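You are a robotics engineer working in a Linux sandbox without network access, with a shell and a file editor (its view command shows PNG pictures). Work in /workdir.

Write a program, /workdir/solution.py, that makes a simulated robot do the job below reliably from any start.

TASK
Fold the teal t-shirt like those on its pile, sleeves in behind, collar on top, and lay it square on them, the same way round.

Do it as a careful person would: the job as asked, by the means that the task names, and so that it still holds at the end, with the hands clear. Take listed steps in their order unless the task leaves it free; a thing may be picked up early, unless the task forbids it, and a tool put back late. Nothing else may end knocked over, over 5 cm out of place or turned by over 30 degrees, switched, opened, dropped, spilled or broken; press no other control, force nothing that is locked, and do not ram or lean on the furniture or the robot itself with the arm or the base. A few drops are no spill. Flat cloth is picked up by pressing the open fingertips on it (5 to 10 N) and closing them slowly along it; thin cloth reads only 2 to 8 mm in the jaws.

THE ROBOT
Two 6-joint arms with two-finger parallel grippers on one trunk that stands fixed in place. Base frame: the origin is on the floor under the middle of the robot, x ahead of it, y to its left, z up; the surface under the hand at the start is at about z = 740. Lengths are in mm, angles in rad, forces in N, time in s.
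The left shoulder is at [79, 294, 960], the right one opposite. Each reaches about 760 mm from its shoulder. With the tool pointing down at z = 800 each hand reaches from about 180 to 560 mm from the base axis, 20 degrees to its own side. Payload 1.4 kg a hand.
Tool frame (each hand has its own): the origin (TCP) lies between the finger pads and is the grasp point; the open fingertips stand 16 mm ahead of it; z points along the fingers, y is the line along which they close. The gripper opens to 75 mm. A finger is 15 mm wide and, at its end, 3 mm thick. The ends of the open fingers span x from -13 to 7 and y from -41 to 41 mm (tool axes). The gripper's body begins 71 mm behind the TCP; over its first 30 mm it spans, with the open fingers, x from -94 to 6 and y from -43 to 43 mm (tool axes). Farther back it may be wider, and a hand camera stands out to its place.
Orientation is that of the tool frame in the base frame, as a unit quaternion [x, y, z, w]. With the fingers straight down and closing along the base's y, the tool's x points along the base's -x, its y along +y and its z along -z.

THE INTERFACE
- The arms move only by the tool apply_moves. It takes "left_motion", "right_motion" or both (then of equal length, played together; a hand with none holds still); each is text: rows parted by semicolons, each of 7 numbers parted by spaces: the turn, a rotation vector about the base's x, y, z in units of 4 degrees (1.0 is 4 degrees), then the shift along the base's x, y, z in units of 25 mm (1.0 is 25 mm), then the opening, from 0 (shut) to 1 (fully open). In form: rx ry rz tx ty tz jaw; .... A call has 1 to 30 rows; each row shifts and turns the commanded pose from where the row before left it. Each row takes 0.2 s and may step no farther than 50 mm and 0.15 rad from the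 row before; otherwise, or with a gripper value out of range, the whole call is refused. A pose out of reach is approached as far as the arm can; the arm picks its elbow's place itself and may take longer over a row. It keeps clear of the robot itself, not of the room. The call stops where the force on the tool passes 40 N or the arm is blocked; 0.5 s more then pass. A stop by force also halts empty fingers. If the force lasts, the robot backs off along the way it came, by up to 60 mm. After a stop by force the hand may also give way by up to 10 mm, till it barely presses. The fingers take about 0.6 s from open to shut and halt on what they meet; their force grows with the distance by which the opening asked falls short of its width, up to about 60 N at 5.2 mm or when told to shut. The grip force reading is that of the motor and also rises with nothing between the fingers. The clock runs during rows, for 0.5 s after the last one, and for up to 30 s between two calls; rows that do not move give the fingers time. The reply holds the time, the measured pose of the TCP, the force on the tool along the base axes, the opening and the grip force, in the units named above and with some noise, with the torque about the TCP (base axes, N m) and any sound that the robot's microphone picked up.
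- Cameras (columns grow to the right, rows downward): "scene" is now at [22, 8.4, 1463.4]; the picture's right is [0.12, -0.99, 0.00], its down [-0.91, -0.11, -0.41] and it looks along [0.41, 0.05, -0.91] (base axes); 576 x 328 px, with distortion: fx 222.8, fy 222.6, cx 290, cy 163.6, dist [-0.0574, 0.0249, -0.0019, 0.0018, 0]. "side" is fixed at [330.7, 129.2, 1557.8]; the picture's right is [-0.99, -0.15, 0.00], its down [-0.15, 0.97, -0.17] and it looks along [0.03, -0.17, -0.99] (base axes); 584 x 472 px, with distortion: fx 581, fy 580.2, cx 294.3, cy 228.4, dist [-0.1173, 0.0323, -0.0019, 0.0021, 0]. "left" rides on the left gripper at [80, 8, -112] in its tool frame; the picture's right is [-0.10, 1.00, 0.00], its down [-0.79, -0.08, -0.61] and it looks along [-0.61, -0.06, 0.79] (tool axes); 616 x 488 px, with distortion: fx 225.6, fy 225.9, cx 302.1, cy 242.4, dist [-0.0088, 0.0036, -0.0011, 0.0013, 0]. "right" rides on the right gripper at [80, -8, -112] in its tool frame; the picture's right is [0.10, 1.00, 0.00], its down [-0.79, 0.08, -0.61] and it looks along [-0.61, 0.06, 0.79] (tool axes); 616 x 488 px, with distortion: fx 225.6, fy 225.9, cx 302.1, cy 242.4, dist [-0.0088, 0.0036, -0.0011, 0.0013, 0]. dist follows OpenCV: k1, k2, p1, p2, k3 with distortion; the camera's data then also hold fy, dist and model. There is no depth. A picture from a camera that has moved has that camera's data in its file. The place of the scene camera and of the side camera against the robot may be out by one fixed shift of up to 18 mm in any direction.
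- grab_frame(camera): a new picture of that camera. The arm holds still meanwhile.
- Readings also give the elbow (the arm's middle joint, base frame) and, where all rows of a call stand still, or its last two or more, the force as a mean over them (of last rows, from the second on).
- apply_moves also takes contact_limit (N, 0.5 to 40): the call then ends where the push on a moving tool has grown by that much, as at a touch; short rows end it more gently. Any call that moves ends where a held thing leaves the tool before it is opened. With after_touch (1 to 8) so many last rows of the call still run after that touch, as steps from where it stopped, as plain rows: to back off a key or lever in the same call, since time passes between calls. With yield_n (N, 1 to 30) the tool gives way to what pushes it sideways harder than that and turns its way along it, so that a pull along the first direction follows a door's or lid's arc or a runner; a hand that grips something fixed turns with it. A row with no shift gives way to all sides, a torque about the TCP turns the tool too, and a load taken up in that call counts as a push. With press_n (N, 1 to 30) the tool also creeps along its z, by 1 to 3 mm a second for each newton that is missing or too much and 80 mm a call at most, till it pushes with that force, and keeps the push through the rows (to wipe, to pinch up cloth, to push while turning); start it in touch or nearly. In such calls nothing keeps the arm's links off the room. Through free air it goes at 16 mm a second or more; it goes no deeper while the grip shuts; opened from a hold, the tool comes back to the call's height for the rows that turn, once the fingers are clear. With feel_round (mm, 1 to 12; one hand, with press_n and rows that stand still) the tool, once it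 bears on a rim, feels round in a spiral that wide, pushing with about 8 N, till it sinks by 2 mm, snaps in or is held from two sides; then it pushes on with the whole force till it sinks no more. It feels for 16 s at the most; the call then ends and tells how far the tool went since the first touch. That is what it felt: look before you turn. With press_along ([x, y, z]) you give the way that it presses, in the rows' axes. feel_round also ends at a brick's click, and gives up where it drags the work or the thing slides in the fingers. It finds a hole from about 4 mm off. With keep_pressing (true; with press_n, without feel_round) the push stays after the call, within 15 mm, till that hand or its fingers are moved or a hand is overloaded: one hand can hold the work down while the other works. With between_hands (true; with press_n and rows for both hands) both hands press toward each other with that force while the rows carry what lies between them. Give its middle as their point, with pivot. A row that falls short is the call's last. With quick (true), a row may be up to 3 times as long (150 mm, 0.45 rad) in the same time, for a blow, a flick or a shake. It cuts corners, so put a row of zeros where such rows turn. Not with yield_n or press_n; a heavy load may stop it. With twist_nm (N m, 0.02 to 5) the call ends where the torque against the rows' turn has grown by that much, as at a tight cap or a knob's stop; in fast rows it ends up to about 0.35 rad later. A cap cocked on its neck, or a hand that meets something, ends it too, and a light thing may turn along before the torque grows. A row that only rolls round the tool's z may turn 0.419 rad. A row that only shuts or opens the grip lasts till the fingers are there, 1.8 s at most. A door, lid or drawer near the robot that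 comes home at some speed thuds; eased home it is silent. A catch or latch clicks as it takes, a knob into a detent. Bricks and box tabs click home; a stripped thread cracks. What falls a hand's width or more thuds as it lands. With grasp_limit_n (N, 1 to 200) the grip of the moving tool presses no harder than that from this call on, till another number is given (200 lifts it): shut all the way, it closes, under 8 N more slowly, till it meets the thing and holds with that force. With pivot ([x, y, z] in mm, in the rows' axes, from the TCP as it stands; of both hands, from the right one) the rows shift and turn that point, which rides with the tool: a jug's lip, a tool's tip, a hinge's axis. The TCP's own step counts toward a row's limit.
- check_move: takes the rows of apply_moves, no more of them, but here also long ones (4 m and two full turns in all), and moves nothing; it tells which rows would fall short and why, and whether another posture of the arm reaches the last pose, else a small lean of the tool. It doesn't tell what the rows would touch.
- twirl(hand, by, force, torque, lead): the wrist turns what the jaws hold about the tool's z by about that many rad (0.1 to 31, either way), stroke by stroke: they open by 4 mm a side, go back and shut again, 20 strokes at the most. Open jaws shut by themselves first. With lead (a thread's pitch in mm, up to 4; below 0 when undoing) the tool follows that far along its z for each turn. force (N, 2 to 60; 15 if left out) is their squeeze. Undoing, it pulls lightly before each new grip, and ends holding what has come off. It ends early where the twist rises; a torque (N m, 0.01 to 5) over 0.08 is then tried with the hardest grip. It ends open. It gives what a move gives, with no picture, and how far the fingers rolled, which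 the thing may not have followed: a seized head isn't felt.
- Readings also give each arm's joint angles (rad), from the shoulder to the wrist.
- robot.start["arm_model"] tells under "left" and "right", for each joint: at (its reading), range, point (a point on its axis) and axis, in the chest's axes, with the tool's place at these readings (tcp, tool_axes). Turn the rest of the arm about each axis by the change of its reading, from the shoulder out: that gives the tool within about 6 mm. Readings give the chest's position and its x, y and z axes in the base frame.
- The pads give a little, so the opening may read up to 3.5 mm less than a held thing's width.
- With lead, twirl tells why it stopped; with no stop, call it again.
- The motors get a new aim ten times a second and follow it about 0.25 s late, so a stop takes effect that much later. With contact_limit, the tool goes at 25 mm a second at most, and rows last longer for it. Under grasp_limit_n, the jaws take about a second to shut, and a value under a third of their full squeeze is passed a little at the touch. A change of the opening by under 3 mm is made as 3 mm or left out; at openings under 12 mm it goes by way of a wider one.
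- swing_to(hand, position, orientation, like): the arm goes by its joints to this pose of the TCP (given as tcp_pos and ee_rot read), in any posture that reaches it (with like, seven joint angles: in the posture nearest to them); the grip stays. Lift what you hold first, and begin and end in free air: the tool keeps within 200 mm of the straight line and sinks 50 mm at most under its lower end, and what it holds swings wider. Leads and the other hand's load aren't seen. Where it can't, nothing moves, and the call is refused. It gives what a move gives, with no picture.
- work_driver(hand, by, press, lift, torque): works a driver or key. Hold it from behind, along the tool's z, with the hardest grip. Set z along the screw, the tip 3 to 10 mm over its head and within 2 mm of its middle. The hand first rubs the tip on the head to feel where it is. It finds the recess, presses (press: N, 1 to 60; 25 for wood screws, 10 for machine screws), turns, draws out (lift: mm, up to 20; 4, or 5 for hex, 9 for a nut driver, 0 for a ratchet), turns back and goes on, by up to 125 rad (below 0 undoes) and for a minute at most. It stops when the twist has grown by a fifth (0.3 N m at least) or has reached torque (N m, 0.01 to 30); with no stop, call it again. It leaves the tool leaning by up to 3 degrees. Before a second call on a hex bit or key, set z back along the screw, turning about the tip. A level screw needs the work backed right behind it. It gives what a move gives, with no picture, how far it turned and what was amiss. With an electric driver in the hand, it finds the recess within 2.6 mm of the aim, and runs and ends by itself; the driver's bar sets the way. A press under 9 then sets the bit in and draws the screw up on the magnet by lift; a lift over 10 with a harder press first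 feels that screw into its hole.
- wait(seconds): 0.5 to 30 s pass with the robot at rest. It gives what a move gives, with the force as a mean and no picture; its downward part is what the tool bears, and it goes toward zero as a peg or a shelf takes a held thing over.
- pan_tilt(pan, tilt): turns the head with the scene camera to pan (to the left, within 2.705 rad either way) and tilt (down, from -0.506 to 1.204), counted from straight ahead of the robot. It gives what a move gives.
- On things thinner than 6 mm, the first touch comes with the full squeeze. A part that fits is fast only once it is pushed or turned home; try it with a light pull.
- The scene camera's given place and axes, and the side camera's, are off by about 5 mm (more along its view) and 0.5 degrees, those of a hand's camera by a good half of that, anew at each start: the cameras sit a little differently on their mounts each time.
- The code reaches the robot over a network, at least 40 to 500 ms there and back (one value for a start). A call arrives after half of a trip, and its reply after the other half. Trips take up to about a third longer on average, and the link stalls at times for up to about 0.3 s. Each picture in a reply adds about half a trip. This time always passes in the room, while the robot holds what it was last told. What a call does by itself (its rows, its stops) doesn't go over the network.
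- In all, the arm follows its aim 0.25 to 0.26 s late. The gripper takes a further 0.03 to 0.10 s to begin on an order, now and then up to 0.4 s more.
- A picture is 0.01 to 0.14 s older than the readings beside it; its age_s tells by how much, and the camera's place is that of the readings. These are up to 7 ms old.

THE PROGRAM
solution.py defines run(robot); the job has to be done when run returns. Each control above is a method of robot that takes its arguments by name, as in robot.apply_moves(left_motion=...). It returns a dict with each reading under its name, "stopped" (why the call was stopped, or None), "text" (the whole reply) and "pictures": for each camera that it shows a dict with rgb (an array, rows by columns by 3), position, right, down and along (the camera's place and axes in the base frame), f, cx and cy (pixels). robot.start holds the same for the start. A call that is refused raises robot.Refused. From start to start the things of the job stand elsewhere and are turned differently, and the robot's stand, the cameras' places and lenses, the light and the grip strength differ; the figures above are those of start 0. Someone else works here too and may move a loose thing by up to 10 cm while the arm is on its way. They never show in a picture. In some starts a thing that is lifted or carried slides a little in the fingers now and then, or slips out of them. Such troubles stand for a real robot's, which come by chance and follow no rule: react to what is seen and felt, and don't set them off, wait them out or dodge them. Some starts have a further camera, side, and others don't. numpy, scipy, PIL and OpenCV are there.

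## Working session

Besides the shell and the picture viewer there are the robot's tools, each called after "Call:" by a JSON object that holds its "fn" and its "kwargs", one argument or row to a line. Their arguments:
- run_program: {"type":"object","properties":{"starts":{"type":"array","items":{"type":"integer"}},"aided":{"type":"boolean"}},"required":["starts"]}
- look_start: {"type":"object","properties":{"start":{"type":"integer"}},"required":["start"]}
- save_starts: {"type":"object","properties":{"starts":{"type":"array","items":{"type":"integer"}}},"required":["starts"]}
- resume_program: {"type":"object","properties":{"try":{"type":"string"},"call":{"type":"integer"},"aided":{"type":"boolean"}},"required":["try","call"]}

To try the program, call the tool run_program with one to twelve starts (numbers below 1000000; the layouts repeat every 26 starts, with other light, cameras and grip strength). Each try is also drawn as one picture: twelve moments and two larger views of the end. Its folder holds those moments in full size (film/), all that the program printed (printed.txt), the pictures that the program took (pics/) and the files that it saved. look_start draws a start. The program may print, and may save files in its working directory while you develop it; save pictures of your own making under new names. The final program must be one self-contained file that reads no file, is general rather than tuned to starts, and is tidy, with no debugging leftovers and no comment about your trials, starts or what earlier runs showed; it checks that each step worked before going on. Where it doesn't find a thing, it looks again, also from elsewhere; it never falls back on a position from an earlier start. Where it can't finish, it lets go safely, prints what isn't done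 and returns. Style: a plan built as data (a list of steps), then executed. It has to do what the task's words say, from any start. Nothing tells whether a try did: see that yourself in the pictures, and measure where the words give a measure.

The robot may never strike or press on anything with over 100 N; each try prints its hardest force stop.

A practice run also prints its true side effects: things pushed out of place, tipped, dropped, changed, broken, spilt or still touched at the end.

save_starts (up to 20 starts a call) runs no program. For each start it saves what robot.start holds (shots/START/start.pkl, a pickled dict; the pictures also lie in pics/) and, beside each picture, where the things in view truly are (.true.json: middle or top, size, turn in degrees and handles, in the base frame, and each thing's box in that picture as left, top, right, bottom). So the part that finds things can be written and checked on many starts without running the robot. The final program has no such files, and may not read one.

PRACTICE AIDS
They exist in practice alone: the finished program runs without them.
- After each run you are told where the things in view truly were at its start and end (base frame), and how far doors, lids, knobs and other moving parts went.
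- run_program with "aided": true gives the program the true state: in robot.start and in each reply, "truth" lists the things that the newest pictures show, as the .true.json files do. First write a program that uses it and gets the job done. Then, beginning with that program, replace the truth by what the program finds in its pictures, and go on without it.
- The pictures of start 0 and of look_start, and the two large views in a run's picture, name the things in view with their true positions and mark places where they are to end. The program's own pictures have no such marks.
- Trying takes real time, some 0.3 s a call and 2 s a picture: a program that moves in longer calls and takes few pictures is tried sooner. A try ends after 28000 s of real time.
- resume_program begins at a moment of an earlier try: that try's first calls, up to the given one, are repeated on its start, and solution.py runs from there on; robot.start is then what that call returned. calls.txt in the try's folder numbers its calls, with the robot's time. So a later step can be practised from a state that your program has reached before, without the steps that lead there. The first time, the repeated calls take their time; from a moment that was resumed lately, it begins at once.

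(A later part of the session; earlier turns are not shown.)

```bash
cd /workdir && cat src/g_job.py
```

```text
# ---------------------------------------------------------------- the job

HEAD_POSES = [dict(pan=-0.22, tilt=1.05), dict(pan=-0.6, tilt=1.0), dict(pan=0.15, tilt=1.0), dict(pan=-0.22, tilt=0.8)]
# Poses from which the left hand looks at the flat shirt, mirrored for the right: x, y, z, yaw, lean, toward.
SURVEY = [(330, 170, 900, -15, 0, 0), (400, 190, 850, -70, 25, -90), (540, 260, 880, -85, 15, 20),
          (650, 170, 880, -80, 42, -15), (560, 160, 840, 0, 22, -10), (350, 150, 880, 40, 8, 180)]
HEM_PLACE = vec(252, 0)         # with its hem here, both hands reach all of the shirt


class Job:
    """The robot, what is known of the shirt and the pile, and the steps that fold the one onto the other."""

    def __init__(self, robot):
        self.rig = Rig(robot)
        self.head_pose, self.head_error = None, np.zeros(6)
        self.view = None                    # the picture on which the present move is planned
        self.shirt = self.packet = None     # the shirt's frame before and after it is folded in half
        self.halves = {"left": SHIRT_HALF, "right": SHIRT_HALF}
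        self.pile = self.base = None        # the frames of the pile's upper and lower shirt
        self.home = None                    # where the lower one lay before it was slid
        self.calibrated = self.laid = False

    # ------------------------------------------------------------ looking

    def head_view(self):
        view = View(self.rig.picture("scene"))
        view.position, view.axes = view.position + self.head_error[:3], turn(self.head_error[3:]) @ view.axes
        return view

    def hand_view(self, hand):
        view = View(self.rig.picture(hand))
        view.position, view.axes = hand_camera(hand, self.rig.reading(hand), view, self.rig.model[hand])
        return view

    def look(self, *finders):
        """Runs the finders on a new picture, and on pictures with the head turned elsewhere if they fail."""
        for pose in HEAD_POSES:
            if pose is not self.head_pose:
                self.rig.reply, self.head_pose = self.rig.robot.pan_tilt(**pose), pose
            self.view = self.head_view()
            try:
                return [find(self.view) for find in finders]
            except Trouble:
                if pose is HEAD_POSES[-1]:
                    raise

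    def check_unmoved(self):
        """Makes sure that no cloth has come to lie where the table was bare when the move was planned."""
        places = grid(Frame((0, 0), 0), np.arange(180, 900, 4.0), np.arange(-720, 480, 4.0))
        bare = cv2.erode((self.view.sample(self.view.wood, places, TABLE) > 0.5).astype(np.uint8), np.ones((5, 5))) > 0
        beside = cv2.dilate((self.view.sample(self.view.teal, places, TABLE) > 0).astype(np.uint8), np.ones((15, 15))) > 0
        view = self.head_view()
        if np.sum(bare & beside & (view.sample(view.teal, places, TABLE) > 0)) > 60:
            raise Trouble("something has been moved")

    def outline(self):
        return joined(self.halves["left"], self.halves["right"])

    def on_pile(self, places):
        return self.pile is not None and np.linalg.norm(places - middle(self.pile), axis=-1) < 140

    def find_shirt(self, view):
        """Finds the shirt before it is folded in half, and tells how well its outline matches."""
        yaws = self.shirt.yaw + np.arange(-30, 31, 3) if self.shirt else range(-180, 180, 6)
        found, match = search(view, self.outline(), CLOTH + 2, self.on_pile, yaws)
        if match < 0.45:
            raise Trouble("the shirt is not in view")
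        self.shirt = found
        self.track(view, lambda u, v: u > -50)
        return match

    def track(self, view, keep):
        """Follows the shirt by the parts of its outline that `keep` picks by their u and v."""
        points = view.edges()
        local = self.shirt.to_local(points)
        points = points[keep(*local.T) & (np.abs(self.outline().distance(local)) < 45)]
        if len(points) > 40:
            self.shirt = fit_frame(thinned(points, 300), self.outline(), self.shirt, (20, 5, 2))

    def find_packet(self, view):
        found, match = search(view, BOX, TABLE + 12, self.on_pile, self.packet.yaw + np.arange(-40, 41, 5))
        if match < 0.55:
            raise Trouble("the folded shirt is not in view")
        points = view.edges(TABLE + 8)
        local = found.to_local(points)
        self.packet = fit_frame(points[(np.abs(BOX.distance(local)) < 30) & (local[:, 0] < 190)], BOX, found, (10, 4))

    def find_pile(self, view):
        """Finds the pile by the print on its top, which lies toward the folded edge."""
        top = PILE_TOP + 14 * self.laid
        motif = find_motif(view, top)
        frame, outline = (self.packet, BOX) if self.packet else (self.shirt, self.outline())

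        def elsewhere(places):
            away = np.linalg.norm(places - motif, axis=-1)
            near = (away > 90) & (away < 240) & (not self.laid)
            away[near] += 240 * (outline.distance(frame.to_local(places[near])) < 12)
            return away > 240

        found = search(view, BOX, (TABLE + top) / 2, elsewhere, range(-90, 90, 5))[0]
        off = wrap(self.base.yaw - found.yaw) if self.laid else bearing((LENGTH / 2, 0) - found.to_local(motif))
        guess = around(middle(found), wrap(found.yaw + 90 * np.round(off / 90)))
        self.pile, self.base = fit_pile(view, guess, motif, top, 5 if self.laid else 0.3)

    def survey(self):
        """Finds the shirt and the pile, and measures the errors of the arms and cameras against the flat shirt."""
        rig = self.rig
        rig.park()
        self.shirt = self.pile = None
        self.look(self.find_shirt, self.find_pile)
        sights = []
        for x, y, z, yaw, lean, toward in SURVEY:
            rig.swing({h: (vec(x, s * y, z), hand_pose(s * yaw, lean, s * toward), JAW_MAX) for h, s in SIDE.items()}, hold=1)
            for hand in HANDS:
                view = View(rig.picture(hand))
                seen = camera_over_shirt(view, self.shirt, (20, 4))
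                if seen:
                    sights.append((hand, rig.reading(hand), view, seen))
        rig.park()
        self.check_unmoved()
        if min(sum(sight[0] == hand for sight in sights) for hand in HANDS) < 2:
            raise Trouble("the hands' cameras don't make out the shirt")
        rig.model, self.head_error, self.shirt = calibrate(self.view, self.shirt, sights)
        self.calibrated = True

    def is_surveyed(self):
        return self.calibrated

    # ------------------------------------------------------------ taking hold and letting go

    def approach(self, goals):
        if room_along({h: [goal] for h, goal in goals.items()}) < -14:
            raise Trouble("the place is out of reach")
        self.rig.swing(goals, hold=1)
        self.check_unmoved()

    def pinch(self, grips):
        """Presses the open fingertips on the cloth and closes them along it."""
        rig, press = self.rig, dict(press_n=7, press_along=[0, 0, -1])
        rig.move({h: [g.waypoint(32)] for h, g in grips.items()})
        rig.move({h: [g.waypoint(9)] for h, g in grips.items()}, step=12)
        for _ in range(4):
            rig.play({h: [(*rig.aim[h], g.opening)] * 4 for h, g in grips.items()}, **press)
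            if all(rig.push(h) > 3 for h in grips):
                break
        rows = {}
        for hand, grip in grips.items():
            tip, axes = rig.aim[hand]
            rows[hand] = [(tip - at(grip.outward, 0) * (grip.opening - max(opening, 4)) / 2, axes, opening)
                          for opening in (*np.linspace(grip.opening, 14, 5)[1:], 0, 0, 0, 0)]
        rig.play(rows, **press)
        if not all(map(rig.squeezes, grips)):
            rig.play({h: r[-4:] for h, r in rows.items()}, **press)
        for hand in grips:
            rig.aim[hand][0][2] = rig.reading(hand)[0][2] - 1.5      # pressing has moved the aim

    def take(self, grips, thickness=0.9):
        """Pinches till every hand holds cloth; a hand that has missed, or has too little, tries again farther in."""
        rig = self.rig
        for depth, least in ((0, thickness), (6, thickness), (14, 0.9), (22, 0.6)):
            self.pinch({h: g.deeper(depth) for h, g in grips.items()})
            grips = {h: g for h, g in grips.items() if not rig.holds(h, least)}
            if not grips:
                return
            rig.move({h: [(rig.pose(h)[0] + z * UP, g.axes, 30) for z in (6, 6, 6, 30)] for h, g in grips.items()})
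        raise Trouble("the fingers get no hold of the cloth")

    def carry(self, ways, step):
        """Takes the held cloth along the ways. If a hand loses it or is stopped, the cloth is laid back."""
        rig = self.rig
        ways = {h: [(*rig.pose(h), 0)] + way for h, way in ways.items()}
        arrived = rig.move({h: way[1:] for h, way in ways.items()}, step=step)
        holding = [h for h in ways if rig.holds(h)]
        if arrived and len(holding) == len(ways):
            return
        if holding:
            passed = rig.progress(holding[0], ways[holding[0]])
            rig.move({h: [(tip + 6 * UP, axes, 0) for tip, axes, _ in way[passed::-1]] for h, way in ways.items()}, step=step)
        raise Trouble("the cloth has slipped from the fingers" if len(holding) < len(ways) else "the arm was stopped")

    def let_go(self, sweeps, opening=36):
        """Opens the jaws, strokes the edge that stood between them flat, and takes the hands up and away."""
        rig, ways = self.rig, {}
        rig.move({h: [(*rig.pose(h), opening)] for h in sweeps})
        for hand, sweep in sweeps.items():
            tip, axes = rig.pose(hand)
            tips = [tip + at(sweep, z) for z in (2, 32, 85)]
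            leans = LEANS @ axes
            ways[hand] = [(t, fitting(hand, [t], leans), opening) for t in tips]
        rig.move(ways, step=16)
        rig.park(sweeps)

    def withdraw(self):
        """Sets down what the hands still hold and takes them out of the way."""
        rig, ways = self.rig, {}
        for hand in filter(rig.holds, HANDS):
            tip, axes = rig.pose(hand)
            rest = (PILE_TOP if self.on_pile(tip[:2]) else TABLE) + 30
            ways[hand] = [(at(tip, min(tip[2], rest)), axes, 0)]
        if ways:
            rig.move(ways, step=16)
        low = [h for h in HANDS if rig.pose(h)[0][2] < TABLE + 130]
        if low:
            self.let_go({h: vec(0, 0) for h in low})
        rig.park()

    # ------------------------------------------------------------ bringing the shirt within reach

    def work_place(self):
        """Where the flat shirt is to lie: in the middle, or as far beside that as the pile demands."""
        places = (Frame(HEM_PLACE + (0, y), 0) for y in range(0, 200, 10))
        return best_of(places, lambda place: clearance(SHIRT, place, self.pile) - 50)

    def is_centred(self):
        self.look(self.find_shirt, self.find_pile)
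        du, dv = self.work_place().to_local(self.shirt.xy(240, 0)) - (240, 0)
        return -18 < du < 25 and abs(dv) < 35 and abs(wrap(self.shirt.yaw)) < 8 and clearance(SHIRT, self.shirt, self.pile) > 25

    def centre_shirt(self):
        goal = self.work_place()
        grips, ways = drag_route(self.shirt, goal)
        self.approach({h: g.waypoint(70) for h, g in grips.items()})
        self.take(grips)
        self.carry(ways, 14)
        self.shirt = goal
        self.let_go({h: side * 32 * goal.v for h, side in SIDE.items()}, 30)

    # ------------------------------------------------------------ folding

    def overhang(self, hand, limit):
        """Points of the cloth's edge, in the shirt's frame, that lie farther to a side than the limit."""
        points = self.view.edges()
        local = self.shirt.to_local(points[~self.on_pile(points)])
        out = SIDE[hand] * local[:, 1]
        return local[(out > limit) & (out < 275) & (np.abs(local[:, 0] - 220) < 230)]

    def side_is_in(self, hand, limit):
        def find(view):
            matches = []
            for self.halves[hand] in (SHIRT_HALF, STRIP_HALF):
                matches.append(search(view, self.outline(), CLOTH + 2, self.on_pile, self.shirt.yaw + np.arange(-20, 21, 4))[1])
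            self.halves[hand] = (SHIRT_HALF, STRIP_HALF)[np.argmax(matches)]
            self.find_shirt(view)

        self.look(find)
        return len(self.overhang(hand, limit)) < 8

    def fold_side(self, hand, limit):
        """Draws the sleeve low across the back, which takes the whole side with it."""
        side, spot, rest = SIDE[hand], CUFF, SLEEVE_REST
        overhang = self.overhang(hand, limit) * (1, side)
        farthest = overhang[np.argmax(overhang[:, 1])]
        flat = self.halves[hand] is SHIRT_HALF and farthest[1] > CUFF[1]
        if not flat:        # only a part still lies outside: that is laid over the fold's line
            spot = farthest - (0, 18)
            rest = (spot[0], min(180 - spot[1], 62))
        self.approach({hand: side_grip(hand, self.shirt, *spot).waypoint(90)})
        if flat:
            self.track(self.hand_view(hand), lambda u, v: (side * v > 0) & (u > 100))
        shirt = self.shirt
        self.take({hand: side_grip(hand, shirt, *spot)})
        target = at(shirt.xy(rest[0], side * rest[1]), TABLE + 14)
        axes = free_axes(hand, [target], shirt.yaw, hand_pose(shirt.yaw, 30, shirt.yaw + side * 90))
        self.carry({hand: arc(self.rig.pose(hand), (target, axes), 14, ARCH)}, 40)
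        self.let_go({hand: -side * 36 * shirt.v}, 16)

    def strip_middle(self, u):
        """The v of the middle between the strip's sides, near a given u."""
        along, across = self.shirt.to_local(self.view.edges(CLOTH + 3)).T
        sides = [across[(np.abs(along - u) < 30) & (np.abs(s * across - 92) < 35)] for s in (1, -1)]
        return np.mean([np.median(side) for side in sides]) if all(map(len, sides)) else 0.0

    def is_halved(self):
        def find(view):
            self.packet = None
            places = grid(Frame((0, 0), 0), np.arange(180, 900, 5.0), np.arange(-400, 480, 5.0))
            cloth = self.shirt.to_local(places[(view.sample(view.garment, places, CLOTH) > 0.5) & ~self.on_pile(places)])
            along = cloth[np.abs(cloth[:, 1]) < 150, 0]
            if len(along) and np.ptp(np.percentile(along, (3, 97))) < 1.25 * LENGTH:
                self.packet = self.shirt
                self.find_packet(view)
            else:
                self.find_shirt(view)

        self.look(find)
        return self.packet is not None

    def fold_in_half(self):
        shirt, ways = self.shirt, {}
        hem, shoulders = self.strip_middle(40), self.strip_middle(385)
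        grips = {h: end_grip(h, shirt.xy(26, hem + side * 66), shirt.yaw, shirt.yaw + 180, 3.5, 40, TABLE + 3)
                 for h, side in SIDE.items()}
        self.approach({h: g.waypoint(70) for h, g in grips.items()})
        self.take(grips)
        for hand, side in SIDE.items():
            target = at(shirt.xy(HEM_REST[0], HEM_REST[1] + shoulders + side * 66), TABLE + 31)
            axes = rolled_axes(hand, [target, target + at(36 * shirt.u, 0)], grips[hand].axes, shirt.v)
            ways[hand] = arc(self.rig.pose(hand), (target, axes), 20)
        self.carry(ways, 40)
        self.let_go({h: 36 * shirt.u for h in HANDS})

    # ------------------------------------------------------------ turning the folded shirt round

    def is_turned(self):
        self.look(self.find_packet)
        return abs(wrap(self.packet.yaw + 180)) < 25

    def turn_packet(self):
        """Drags the folded shirt by a corner till its folded edge faces away from the robot."""
        rig = self.rig
        grip, way, frames = turning_route(self.packet)
        self.approach({"left": grip.waypoint(70)})
        self.take({"left": grip})
        rig.move({"left": way}, step=22)
        self.packet = frames[rig.progress("left", way)]
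        self.let_go({"left": -30 * heading(self.packet.yaw - DIAGONAL)})

    # ------------------------------------------------------------ sliding the pile

    def push_pile(self, plan):
        """Makes a plan's first push; only its beginning if the fingertips can't spread enough to steer the pile."""
        if not plan:
            raise Trouble("no way is found to slide the pile")
        rig, hand, push = self.rig, "right", plan[0]
        steers = min(push_waypoint(push, f)[2] for f in (0, 0.5, 1)) > 45
        part = 1 if steers else min(1, 90 / abs(push.length))
        stages = np.linspace(0, part, 9)
        way = [push_waypoint(push, f) for f in stages]
        self.approach({hand: push_waypoint(push, 0, 30, 70)})
        self.home = self.home or push.start
        if rig.move({hand: [push_waypoint(push, 0, 30)]}, step=20):
            rig.move({hand: way}, step=12)
        reached = stages[rig.progress(hand, way)]
        self.pile = self.base = pushed(push, reached)
        rig.move({hand: [push_waypoint(push, reached, 25, up) for up in (4, 85)]}, step=25)
        rig.park([hand])

    def pile_is_near(self):
        self.look(self.find_pile, self.find_packet)
        return abs(self.pile.yaw - 3) < 20 and flip_room(self.packet, self.pile) > -4

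    def fetch_pile(self):
        """Slides the pile up beside the folded shirt, where both hands reach over it."""
        def misfit(place):
            return np.hypot((middle(place)[0] - 415) / 90, (place.yaw - 2) / 20)

        def will_do(place):
            return flip_room(self.packet, around(middle(place) + (0, -8), place.yaw)) > 0

        y = self.packet.to_world(BOX.corners)[:, 1].min() - 128
        self.push_pile(plan_pushes(self.base, y, range(-10, 15, 4), misfit, will_do, y))

    def pile_is_home(self):
        if self.home is None:
            return True
        self.look(self.find_pile)
        distance, degrees = apart(self.base, self.home)
        return distance < 28 and degrees < 20

    def return_pile(self):
        def plan(tolerance):
            return plan_pushes(self.base, middle(self.home)[1], self.home.yaw + np.arange(-20, 21, 2),
                               lambda place: np.hypot(*np.divide(apart(place, self.home), tolerance)), bool, -100)

        self.push_pile(plan((20, 18)) or plan((38, 26)))

    # ------------------------------------------------------------ laying the shirt on the pile

    def is_laid(self):
        if not self.laid:
            self.look(self.find_pile, self.find_packet)
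        return self.laid

    def top_outline(self):
        """The outline of the pile with the shirt on it, in the pile's frame, as a hand's camera sees it from above."""
        hand = "right"
        self.rig.swing({hand: overhead(self.pile)}, hold=2)
        view = self.hand_view(hand)
        self.rig.park([hand])
        self.top_view = view
        local = self.pile.to_local(view.edges(PILE_TOP + 8))
        return local[BOX.distance(local) < 120]

    def lay_on_pile(self):
        """Lifts the shirt by its folded edge and lays it on the pile from the collar on, which turns it face up."""
        rig, grips = self.rig, edge_grips(self.packet)
        out, back = (edge_ways(grips, stations) for stations in flip_stations(self.packet, self.pile))
        self.approach({h: g.waypoint(70) for h, g in grips.items()})
        self.take(grips, 4)
        self.carry(out, 16)
        self.laid = True
        if not rig.move(back, step=14) and any(map(rig.holds, HANDS)):       # one hand can finish it
            passed = rig.progress("left", back["left"])
            rig.move({h: way[passed:] for h, way in back.items()}, step=14)
        self.let_go({h: -33 * self.pile.u for h in HANDS})


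# ---------------------------------------------------------------- the plan

Step = namedtuple("Step", "name is_done act arguments tries")

PLAN = [Step("look the table over", Job.is_surveyed, Job.survey, (), 3),
        Step("draw the shirt within reach", Job.is_centred, Job.centre_shirt, (), 4),
        Step("fold the left side in", Job.side_is_in, Job.fold_side, ("left", 112), 4),
        Step("fold the right side in", Job.side_is_in, Job.fold_side, ("right", 112), 4),
        Step("fold the hem up to the collar", Job.is_halved, Job.fold_in_half, (), 4),
        Step("turn the folded shirt round", Job.is_turned, Job.turn_packet, (), 4),
        Step("slide the pile within reach", Job.pile_is_near, Job.fetch_pile, (), 6),
        Step("lay the shirt on the pile", Job.is_laid, Job.lay_on_pile, (), 3),
        Step("slide the pile back", Job.pile_is_home, Job.return_pile, (), 6)]


def carry_out(job, step):
    """Looks whether a step is done and acts if it isn't, over and over. False when its tries are used up."""
    for left in range(step.tries, -1, -1):
        try:
            if step.is_done(job, *step.arguments):
                return True
            if left:
                step.act(job, *step.arguments)
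        except (Trouble, job.rig.robot.Refused) as trouble:
            print(f"{step.name}: {trouble}")
            with suppress(Trouble, job.rig.robot.Refused):
                job.withdraw()
    return False


def run(robot):
    job = Job(robot)
    for number, step in enumerate(PLAN):
        if not carry_out(job, step):
            print("Not done: " + "; ".join(s.name for s in PLAN[number:]))
            return
```

```bash
cd /workdir && cat src/a_geom.py src/d_vision.py
```

```text
from collections import namedtuple
from contextlib import suppress
from functools import cache

import cv2
import numpy as np
from scipy.optimize import least_squares
from scipy.spatial import cKDTree
from scipy.spatial.transform import Rotation as Rot

HANDS = ("left", "right")
SIDE = {"left": 1, "right": -1}
OTHER = {"left": "right", "right": "left"}
UP = np.array([0.0, 0.0, 1.0])
TABLE = 740.0           # nominal height of the table top
CLOTH = TABLE + 2       # height of the flat shirt's outline
PILE_TOP = TABLE + 42
JAW_MAX = 75.0


class Trouble(Exception):
    """A step cannot be finished."""


# ---------------------------------------------------------------- plane geometry

def vec(*values):
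    return np.array(values, float)


def at(xy, z):
    return vec(xy[0], xy[1], z)


def heading(degrees):
    return vec(np.cos(np.radians(degrees)), np.sin(np.radians(degrees)))


def bearing(v):
    return float(np.degrees(np.arctan2(v[1], v[0])))


def wrap(degrees):
    return (degrees + 180) % 360 - 180


def turn(rotvec_degrees):
    return Rot.from_rotvec(np.radians(rotvec_degrees)).as_matrix()


def angle_between(a, b):
    """Angle in degrees between two rotation matrices."""
    return float(np.degrees(np.arccos(np.clip((np.sum(a * b) - 1) / 2, -1, 1))))


class Frame:
    """A frame on the table: u runs from hem to collar, v to the left of that."""

    def __init__(self, origin, yaw):
        self.origin, self.yaw = vec(*origin[:2]), float(yaw)
        self.u, self.v = heading(yaw), heading(yaw + 90)

    def xy(self, u, v):
        return self.origin + u * self.u + v * self.v

    def to_world(self, uv):
        return self.origin + np.asarray(uv) @ np.array([self.u, self.v])

    def to_local(self, xy):
        return (np.asarray(xy)[..., :2] - self.origin) @ np.array([self.u, self.v]).T


class Outline:
    """A closed polygon that tells how far points lie outside it."""

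    def __init__(self, corners):
        self.corners = np.array(corners, float)
        following = np.roll(self.corners, -1, 0)
        area = np.sum(self.corners[:, 0] * following[:, 1] - self.corners[:, 1] * following[:, 0])
        points, normals = [], []
        for a, b in zip(self.corners, following):
            length = np.linalg.norm(b - a)
            count = max(1, int(length))
            points.append(a + np.outer((np.arange(count) + 0.5) / count, b - a))
            normals.append(np.tile(np.sign(area) * vec(b[1] - a[1], a[0] - b[0]) / length, (count, 1)))
        self.points, self.normals = np.vstack(points), np.vstack(normals)
        self.tree = cKDTree(self.points)

    def distance(self, points):
        gap, nearest = self.tree.query(points)
        across = np.sum((points - self.points[nearest]) * self.normals[nearest], 1)
        return np.where(gap > 2, np.sign(across) * gap, across)


def joined(left_half, right_half):
    return Outline(left_half + [(u, -v) for u, v in right_half[::-1] if v])


# The flat shirt, from the middle of its hem: hem corner, armpit, cuff, shoulder, collar.
SHIRT_HALF = [(0, 166.5), (262, 167.5), (249, 204), (340, 261), (375, 206), (410, 142),
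              (428, 98), (438, 74), (452, 54), (441, 35), (436, 0)]
STRIP_HALF = [(0, 92), (425, 92)] + SHIRT_HALF[-4:]     # with the side folded in
SHIRT, STRIP = joined(SHIRT_HALF, SHIRT_HALF), joined(STRIP_HALF, STRIP_HALF)
# A folded shirt, from the middle of its folded edge.
LENGTH, WIDTH = 229.0, 189.0
FOLDED = joined(*[[(3, 70), (8, 80), (100, 86), (195, 91), (210, 88), (217, 68), (226, 60), (219, 40), (215, 0)]] * 2)
BOX = joined(*[[(0, WIDTH / 2), (LENGTH, WIDTH / 2)]] * 2)


def middle(folded):
    return folded.xy(LENGTH / 2, 0)


def around(centre, yaw):
    """The frame of a folded shirt with its middle at a place."""
    return Frame(centre - LENGTH / 2 * heading(yaw), yaw)

# ---------------------------------------------------------------- seeing

class View:
    """A picture with its camera's place. Finds the teal cloth and its edges against the table."""

    def __init__(self, picture):
        self.rgb = np.asarray(picture["rgb"], np.float32)
        self.position = vec(*picture["position"])
        self.axes = np.array([picture[k] for k in ("right", "down", "along")], float).T
        self.lens = np.array([[picture["f"], 0, picture["cx"]], [0, picture.get("fy", picture["f"]), picture["cy"]], [0, 0, 1]])
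        self.dist = vec(*picture.get("dist", np.zeros(5)))
        red, green, blue = cv2.split(cv2.GaussianBlur(self.rgb, (0, 0), 0.7))
        self.light = (red + green + blue) / 3
        tealness, warmth = (green - red) / (green + red + 20), (red - blue) / (red + blue + 20)
        cloth = (tealness > 0.08) & (blue > 0.7 * green) & (blue < 1.25 * green)
        cloth = cv2.morphologyEx(cloth.astype(np.uint8), cv2.MORPH_OPEN, np.ones((3, 3))) > 0
        beside = (cv2.dilate(cloth.astype(np.uint8), np.ones((19, 19))) > 0) & (tealness < 0.02) & (warmth > 0.05)
        if cloth.sum() < 50 or beside.sum() < 50:
            self.teal = np.full(red.shape, -1, np.float32)
            self.wood = self.garment = self.motif = np.zeros(red.shape, bool)
            return
        high, low = np.median(tealness[cloth]), np.median(tealness[beside])
        self.teal = (2 * tealness - high - low) / (high - low)       # +1 on the cloth, -1 on the table
        self.teal[cv2.dilate(cloth.astype(np.uint8), np.ones((5, 5))) == 0] = -1
        self.wood = (warmth > 0.45 * np.median(warmth[beside])) & (self.light > 0.45 * np.median(self.light[beside]))
        self.motif = filled(self.teal > 0, cv2.convexHull) & (self.teal < 0) & (blue > 1.25 * np.median(blue[beside]))
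        self.garment = filled((self.teal > 0) | self.motif)
        self.wood &= ~self.garment

    def edge_pixels(self):
        """Places in the picture where the cloth ends and the table shows beside it."""
        fine = cv2.resize(self.teal, None, fx=3, fy=3, interpolation=cv2.INTER_LINEAR)
        found = [np.zeros((0, 2))]
        for contour in cv2.findContours((fine > 0).astype(np.uint8), cv2.RETR_EXTERNAL, cv2.CHAIN_APPROX_NONE)[0]:
            if cv2.contourArea(contour) < 2500:
                continue
            line = (contour[:, 0] + 0.5) / 3 - 0.5
            along = np.roll(line, -5, 0) - np.roll(line, 5, 0)
            outward = np.c_[-along[:, 1], along[:, 0]] / np.maximum(np.linalg.norm(along, axis=1), 1e-6)[:, None]
            column, row = np.round(line + 3.5 * outward).astype(int).T
            inside = (column > 0) & (row > 0) & (column < self.teal.shape[1] - 1) & (row < self.teal.shape[0] - 1)
            inside[inside] = self.wood[row[inside], column[inside]]
            found.append((line + outward / 6)[inside][::2])
        return np.vstack(found)

    def rays(self, pixels):
        """Directions of pixels in the camera's axes."""
        if not len(pixels):
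            return np.zeros((0, 3))
        flat = cv2.undistortPoints(np.asarray(pixels, float)[:, None], self.lens, self.dist)[:, 0]
        return np.c_[flat, np.ones(len(flat))]

    def pixels(self, points):
        x, y, z = np.moveaxis((points - self.position) @ self.axes, -1, 0)
        x, y = x / np.maximum(z, 1), y / np.maximum(z, 1)
        r = np.minimum(x * x + y * y, 4)
        k1, k2, p1, p2, k3 = self.dist
        scale = 1 + r * (k1 + r * (k2 + r * k3))
        return np.stack([self.lens[0, 2] + self.lens[0, 0] * (x * scale + 2 * p1 * x * y + p2 * (r + 2 * x * x)),
                         self.lens[1, 2] + self.lens[1, 1] * (y * scale + 2 * p2 * x * y + p1 * (r + 2 * y * y))], -1)

    def edges(self, z=CLOTH):
        """The cloth's edge points, taken to lie at height z."""
        return meet_level(self.position, self.rays(self.edge_pixels()) @ self.axes.T, z)[0]

    def sample(self, image, xy, z, outside=0.0):
        """An image's values at an array of points at height z."""
        where = self.pixels(np.concatenate([xy, np.full(xy.shape[:-1] + (1,), z)], -1)).astype(np.float32)
        return cv2.remap(np.asarray(image, np.float32), where[..., 0], where[..., 1], cv2.INTER_LINEAR,
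                         borderMode=cv2.BORDER_CONSTANT, borderValue=outside)


def filled(mask, shape=lambda contour: contour):
    """A mask with each of its patches filled out to its outline, or to a shape made from that."""
    result = np.zeros(mask.shape, np.uint8)
    for contour in cv2.findContours(mask.astype(np.uint8), cv2.RETR_EXTERNAL, cv2.CHAIN_APPROX_SIMPLE)[0]:
        cv2.fillPoly(result, [shape(contour)], 1)
    return result > 0


def meet_level(origin, directions, z):
    """Where rays meet the level z, and how long they are there."""
    depth = (z - origin[2]) / np.minimum(directions[:, 2], -0.05)
    return origin[:2] + directions[:, :2] * depth[:, None], depth * np.linalg.norm(directions, axis=1)


def find_motif(view, z):
    """The middle of the largest patch of bright print on the cloth, taken to lie at height z."""
    places = grid(Frame((0, 0), 0), np.arange(150, 950, 2.0), np.arange(-850, 500, 2.0))
    patches = (view.sample(view.motif, places, z) > 0.5).astype(np.uint8)
    _, labels = cv2.connectedComponents(cv2.morphologyEx(patches, cv2.MORPH_CLOSE, np.ones((7, 7))))
    sizes = np.bincount(labels.ravel())[1:]
    if not len(sizes) or sizes.max() < 250:
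        raise Trouble("no pile of folded shirts is in view")
    return places[labels == np.argmax(sizes) + 1].mean(0)


def grid(frame, us, vs):
    return frame.to_world(np.stack(np.meshgrid(us, vs, indexing="ij"), -1))


def search(view, outline, z, ignore=None, yaws=range(-180, 180, 6)):
    """The frame in which an outline is best filled with cloth and free of it around, and how well (up to 1)."""
    cell, world = 5.0, Frame((0, 0), 0)
    xs, ys = np.arange(-150, 1250, cell), np.arange(-1150, 1000, cell)
    places = grid(world, xs, ys)
    seen = view.sample(np.where(view.garment, 1, np.where(view.wood, -1, 0)), places, z)
    if ignore is not None:
        seen[ignore(places)] = 0
    centre = (outline.corners.min(0) + outline.corners.max(0)) / 2
    radius = int(np.max(np.linalg.norm(outline.corners - centre, axis=1)) / cell) + 7
    best = (-np.inf, None)
    for yaw in yaws:
        shape = np.zeros((2 * radius + 1,) * 2, np.uint8)
        corners = Frame((0, 0), yaw).to_world(outline.corners - centre) / cell + radius
        cv2.fillPoly(shape, [np.round(corners[:, ::-1]).astype(np.int32)], 1)
        kernel = 2.0 * shape - cv2.dilate(shape, np.ones((11, 11)))
        _, score, _, (j, i) = cv2.minMaxLoc(cv2.matchTemplate(seen, kernel.astype(np.float32), cv2.TM_CCORR))
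        score /= np.abs(kernel).sum()
        if score > best[0]:
            best = (score, Frame(Frame(places[i + radius, j + radius], yaw).xy(*-centre), yaw))
    return best[1], best[0]


def robust_fit(residuals, start, scales):
    """Least squares that heeds outliers less and less."""
    for scale in scales:
        result = least_squares(residuals, start, loss="cauchy", f_scale=scale, max_nfev=12)
        start = result.x
    return result


def fit_frame(points, outline, guess, scales=(8, 2)):
    x = robust_fit(lambda x: outline.distance(Frame(x[:2], x[2]).to_local(points)), vec(*guess.origin, guess.yaw), scales).x
    return Frame(x[:2], x[2])


def thinned(rows, count):
    return rows[np.linspace(0, len(rows) - 1, min(count, len(rows))).astype(int)]


def fit_pile(view, guess, motif, top, tie):
    """The frames of the pile's upper and lower shirt, from their joint outline and the middle of the print.

    `tie` is the weight given to their lying alike."""
    rays = view.rays(view.edge_pixels()) @ view.axes.T
    upper, lower = (meet_level(view.position, rays, z)[0] for z in (top - 8, TABLE + 9))
    near = np.minimum(FOLDED.distance(guess.to_local(upper)), FOLDED.distance(guess.to_local(lower))) < 30
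    if near.sum() < 80:
        raise Trouble("the pile is not in plain view")
    upper, lower = thinned(upper[near], 200), thinned(lower[near], 200)

    def residuals(x):
        above, below = around(x[:2], x[2]), around(x[3:5], x[5])
        gaps = np.minimum(FOLDED.distance(above.to_local(upper)), FOLDED.distance(below.to_local(lower)))
        return np.r_[gaps, np.full(40, above.to_local(motif)[1]), np.tile((x[:3] - x[3:]) * (1, 1, 3) * tie / 4, 16)]

    x = robust_fit(residuals, np.tile([*middle(guess), guess.yaw], 2), (12, 3)).x
    return around(x[:2], x[2]), around(x[3:5], x[5])


def camera_over_shirt(view, shirt, prior):
    """The camera's place and axes in the shirt's frame, from its outline, with their covariance; None if unsure."""
    rays = view.rays(view.edge_pixels())
    points, depth = meet_level(view.position, rays @ view.axes.T, CLOTH)
    rays = thinned(rays[(np.abs(SHIRT.distance(shirt.to_local(points))) < 25 + depth * prior[1] / 25) & (depth < 1200)], 220)
    if len(rays) < 60:
        return None
    back = turn(-shirt.yaw * UP)
    position, axes = back @ (view.position - at(shirt.origin, 0)), back @ view.axes

    def residuals(x):
        points, depth = meet_level(position + x[:3], rays @ (turn(x[3:]) @ axes).T, CLOTH)
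        return np.r_[SHIRT.distance(points) * view.lens[0, 0] / depth, x[:3] / prior[0], x[3:] / prior[1]]

    result = robust_fit(residuals, np.zeros(6), (15, 4, 0.7))
    if np.mean(np.abs(result.fun[:-6]) < 0.8) < 0.6:
        return None
    return position + result.x[:3], turn(result.x[3:]) @ axes, 2 * np.linalg.inv(result.jac.T @ result.jac)


# ---------------------------------------------------------------- calibration

ARM_PRIOR = vec(0.9, 2, 2.5, 3, 1.6, 3, 0.5, 0.4, 3, 2, 3, 0.3, 0.3, 0.3)
ARM_USUAL = vec(0, -1, 1, -1.5, 0, 0, 0.4, 0.2, 0, 0, 0, 0, 0, 0)
HEAD_PRIOR = vec(11, 11, 11, 0.5, 0.5, 0.5)


def hand_camera(hand, read, view, model):
    """The true place and axes of a hand's camera, given the pose that the motors read."""
    q = inverse(hand, *read)[0]
    tip, axes, _ = forward(hand, q + joint_error(q, model))
    return (tip + axes @ (read[1].T @ (view.position - read[0]) + model[8:11]),
            axes @ turn(model[11:14]) @ read[1].T @ view.axes)


def calibrate(head_view, shirt, sights):
    """Fits the errors of both arms and of the head's camera to views of the flat shirt.

    A sight is (hand, pose as read, view, result of camera_over_shirt)."""
    head = camera_over_shirt(head_view, shirt, (12, 0.6))
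    if head is None:
        raise Trouble("the shirt's outline is not that of a t-shirt lying flat")

    def whitener(seen, noise):
        return np.linalg.inv(np.linalg.cholesky(seen[2] + np.diag(np.repeat(noise, 3) ** 2)))

    def misfit(position, axes, frame, seen):
        back = turn(-frame[2] * UP)
        return np.r_[back @ (position - at(frame, 0)) - seen[0],
                     Rot.from_matrix(back @ axes @ seen[1].T).as_rotvec(degrees=True)]

    head_weight, weights = whitener(head, (0.2, 0.02)), [whitener(s[3], (1.8, 0.3)) for s in sights]

    def residuals(x):
        models = {"left": x[9:23], "right": x[23:37]}
        parts = [head_weight @ misfit(head_view.position + x[3:6], turn(x[6:9]) @ head_view.axes, x[:3], head)]
        parts += [weight @ misfit(*hand_camera(hand, read, view, models[hand]), x[:3], seen)
                  for (hand, read, view, seen), weight in zip(sights, weights)]
        return np.concatenate(parts + [x[3:9] / HEAD_PRIOR] + [(m - ARM_USUAL) / ARM_PRIOR for m in models.values()])

    x = least_squares(residuals, np.r_[shirt.origin, shirt.yaw, np.zeros(6), ARM_USUAL, ARM_USUAL],
                      loss="soft_l1", f_scale=2, x_scale="jac", max_nfev=12).x
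    return {"left": x[9:23], "right": x[23:37]}, x[3:9], Frame(x[:2], x[2])
```

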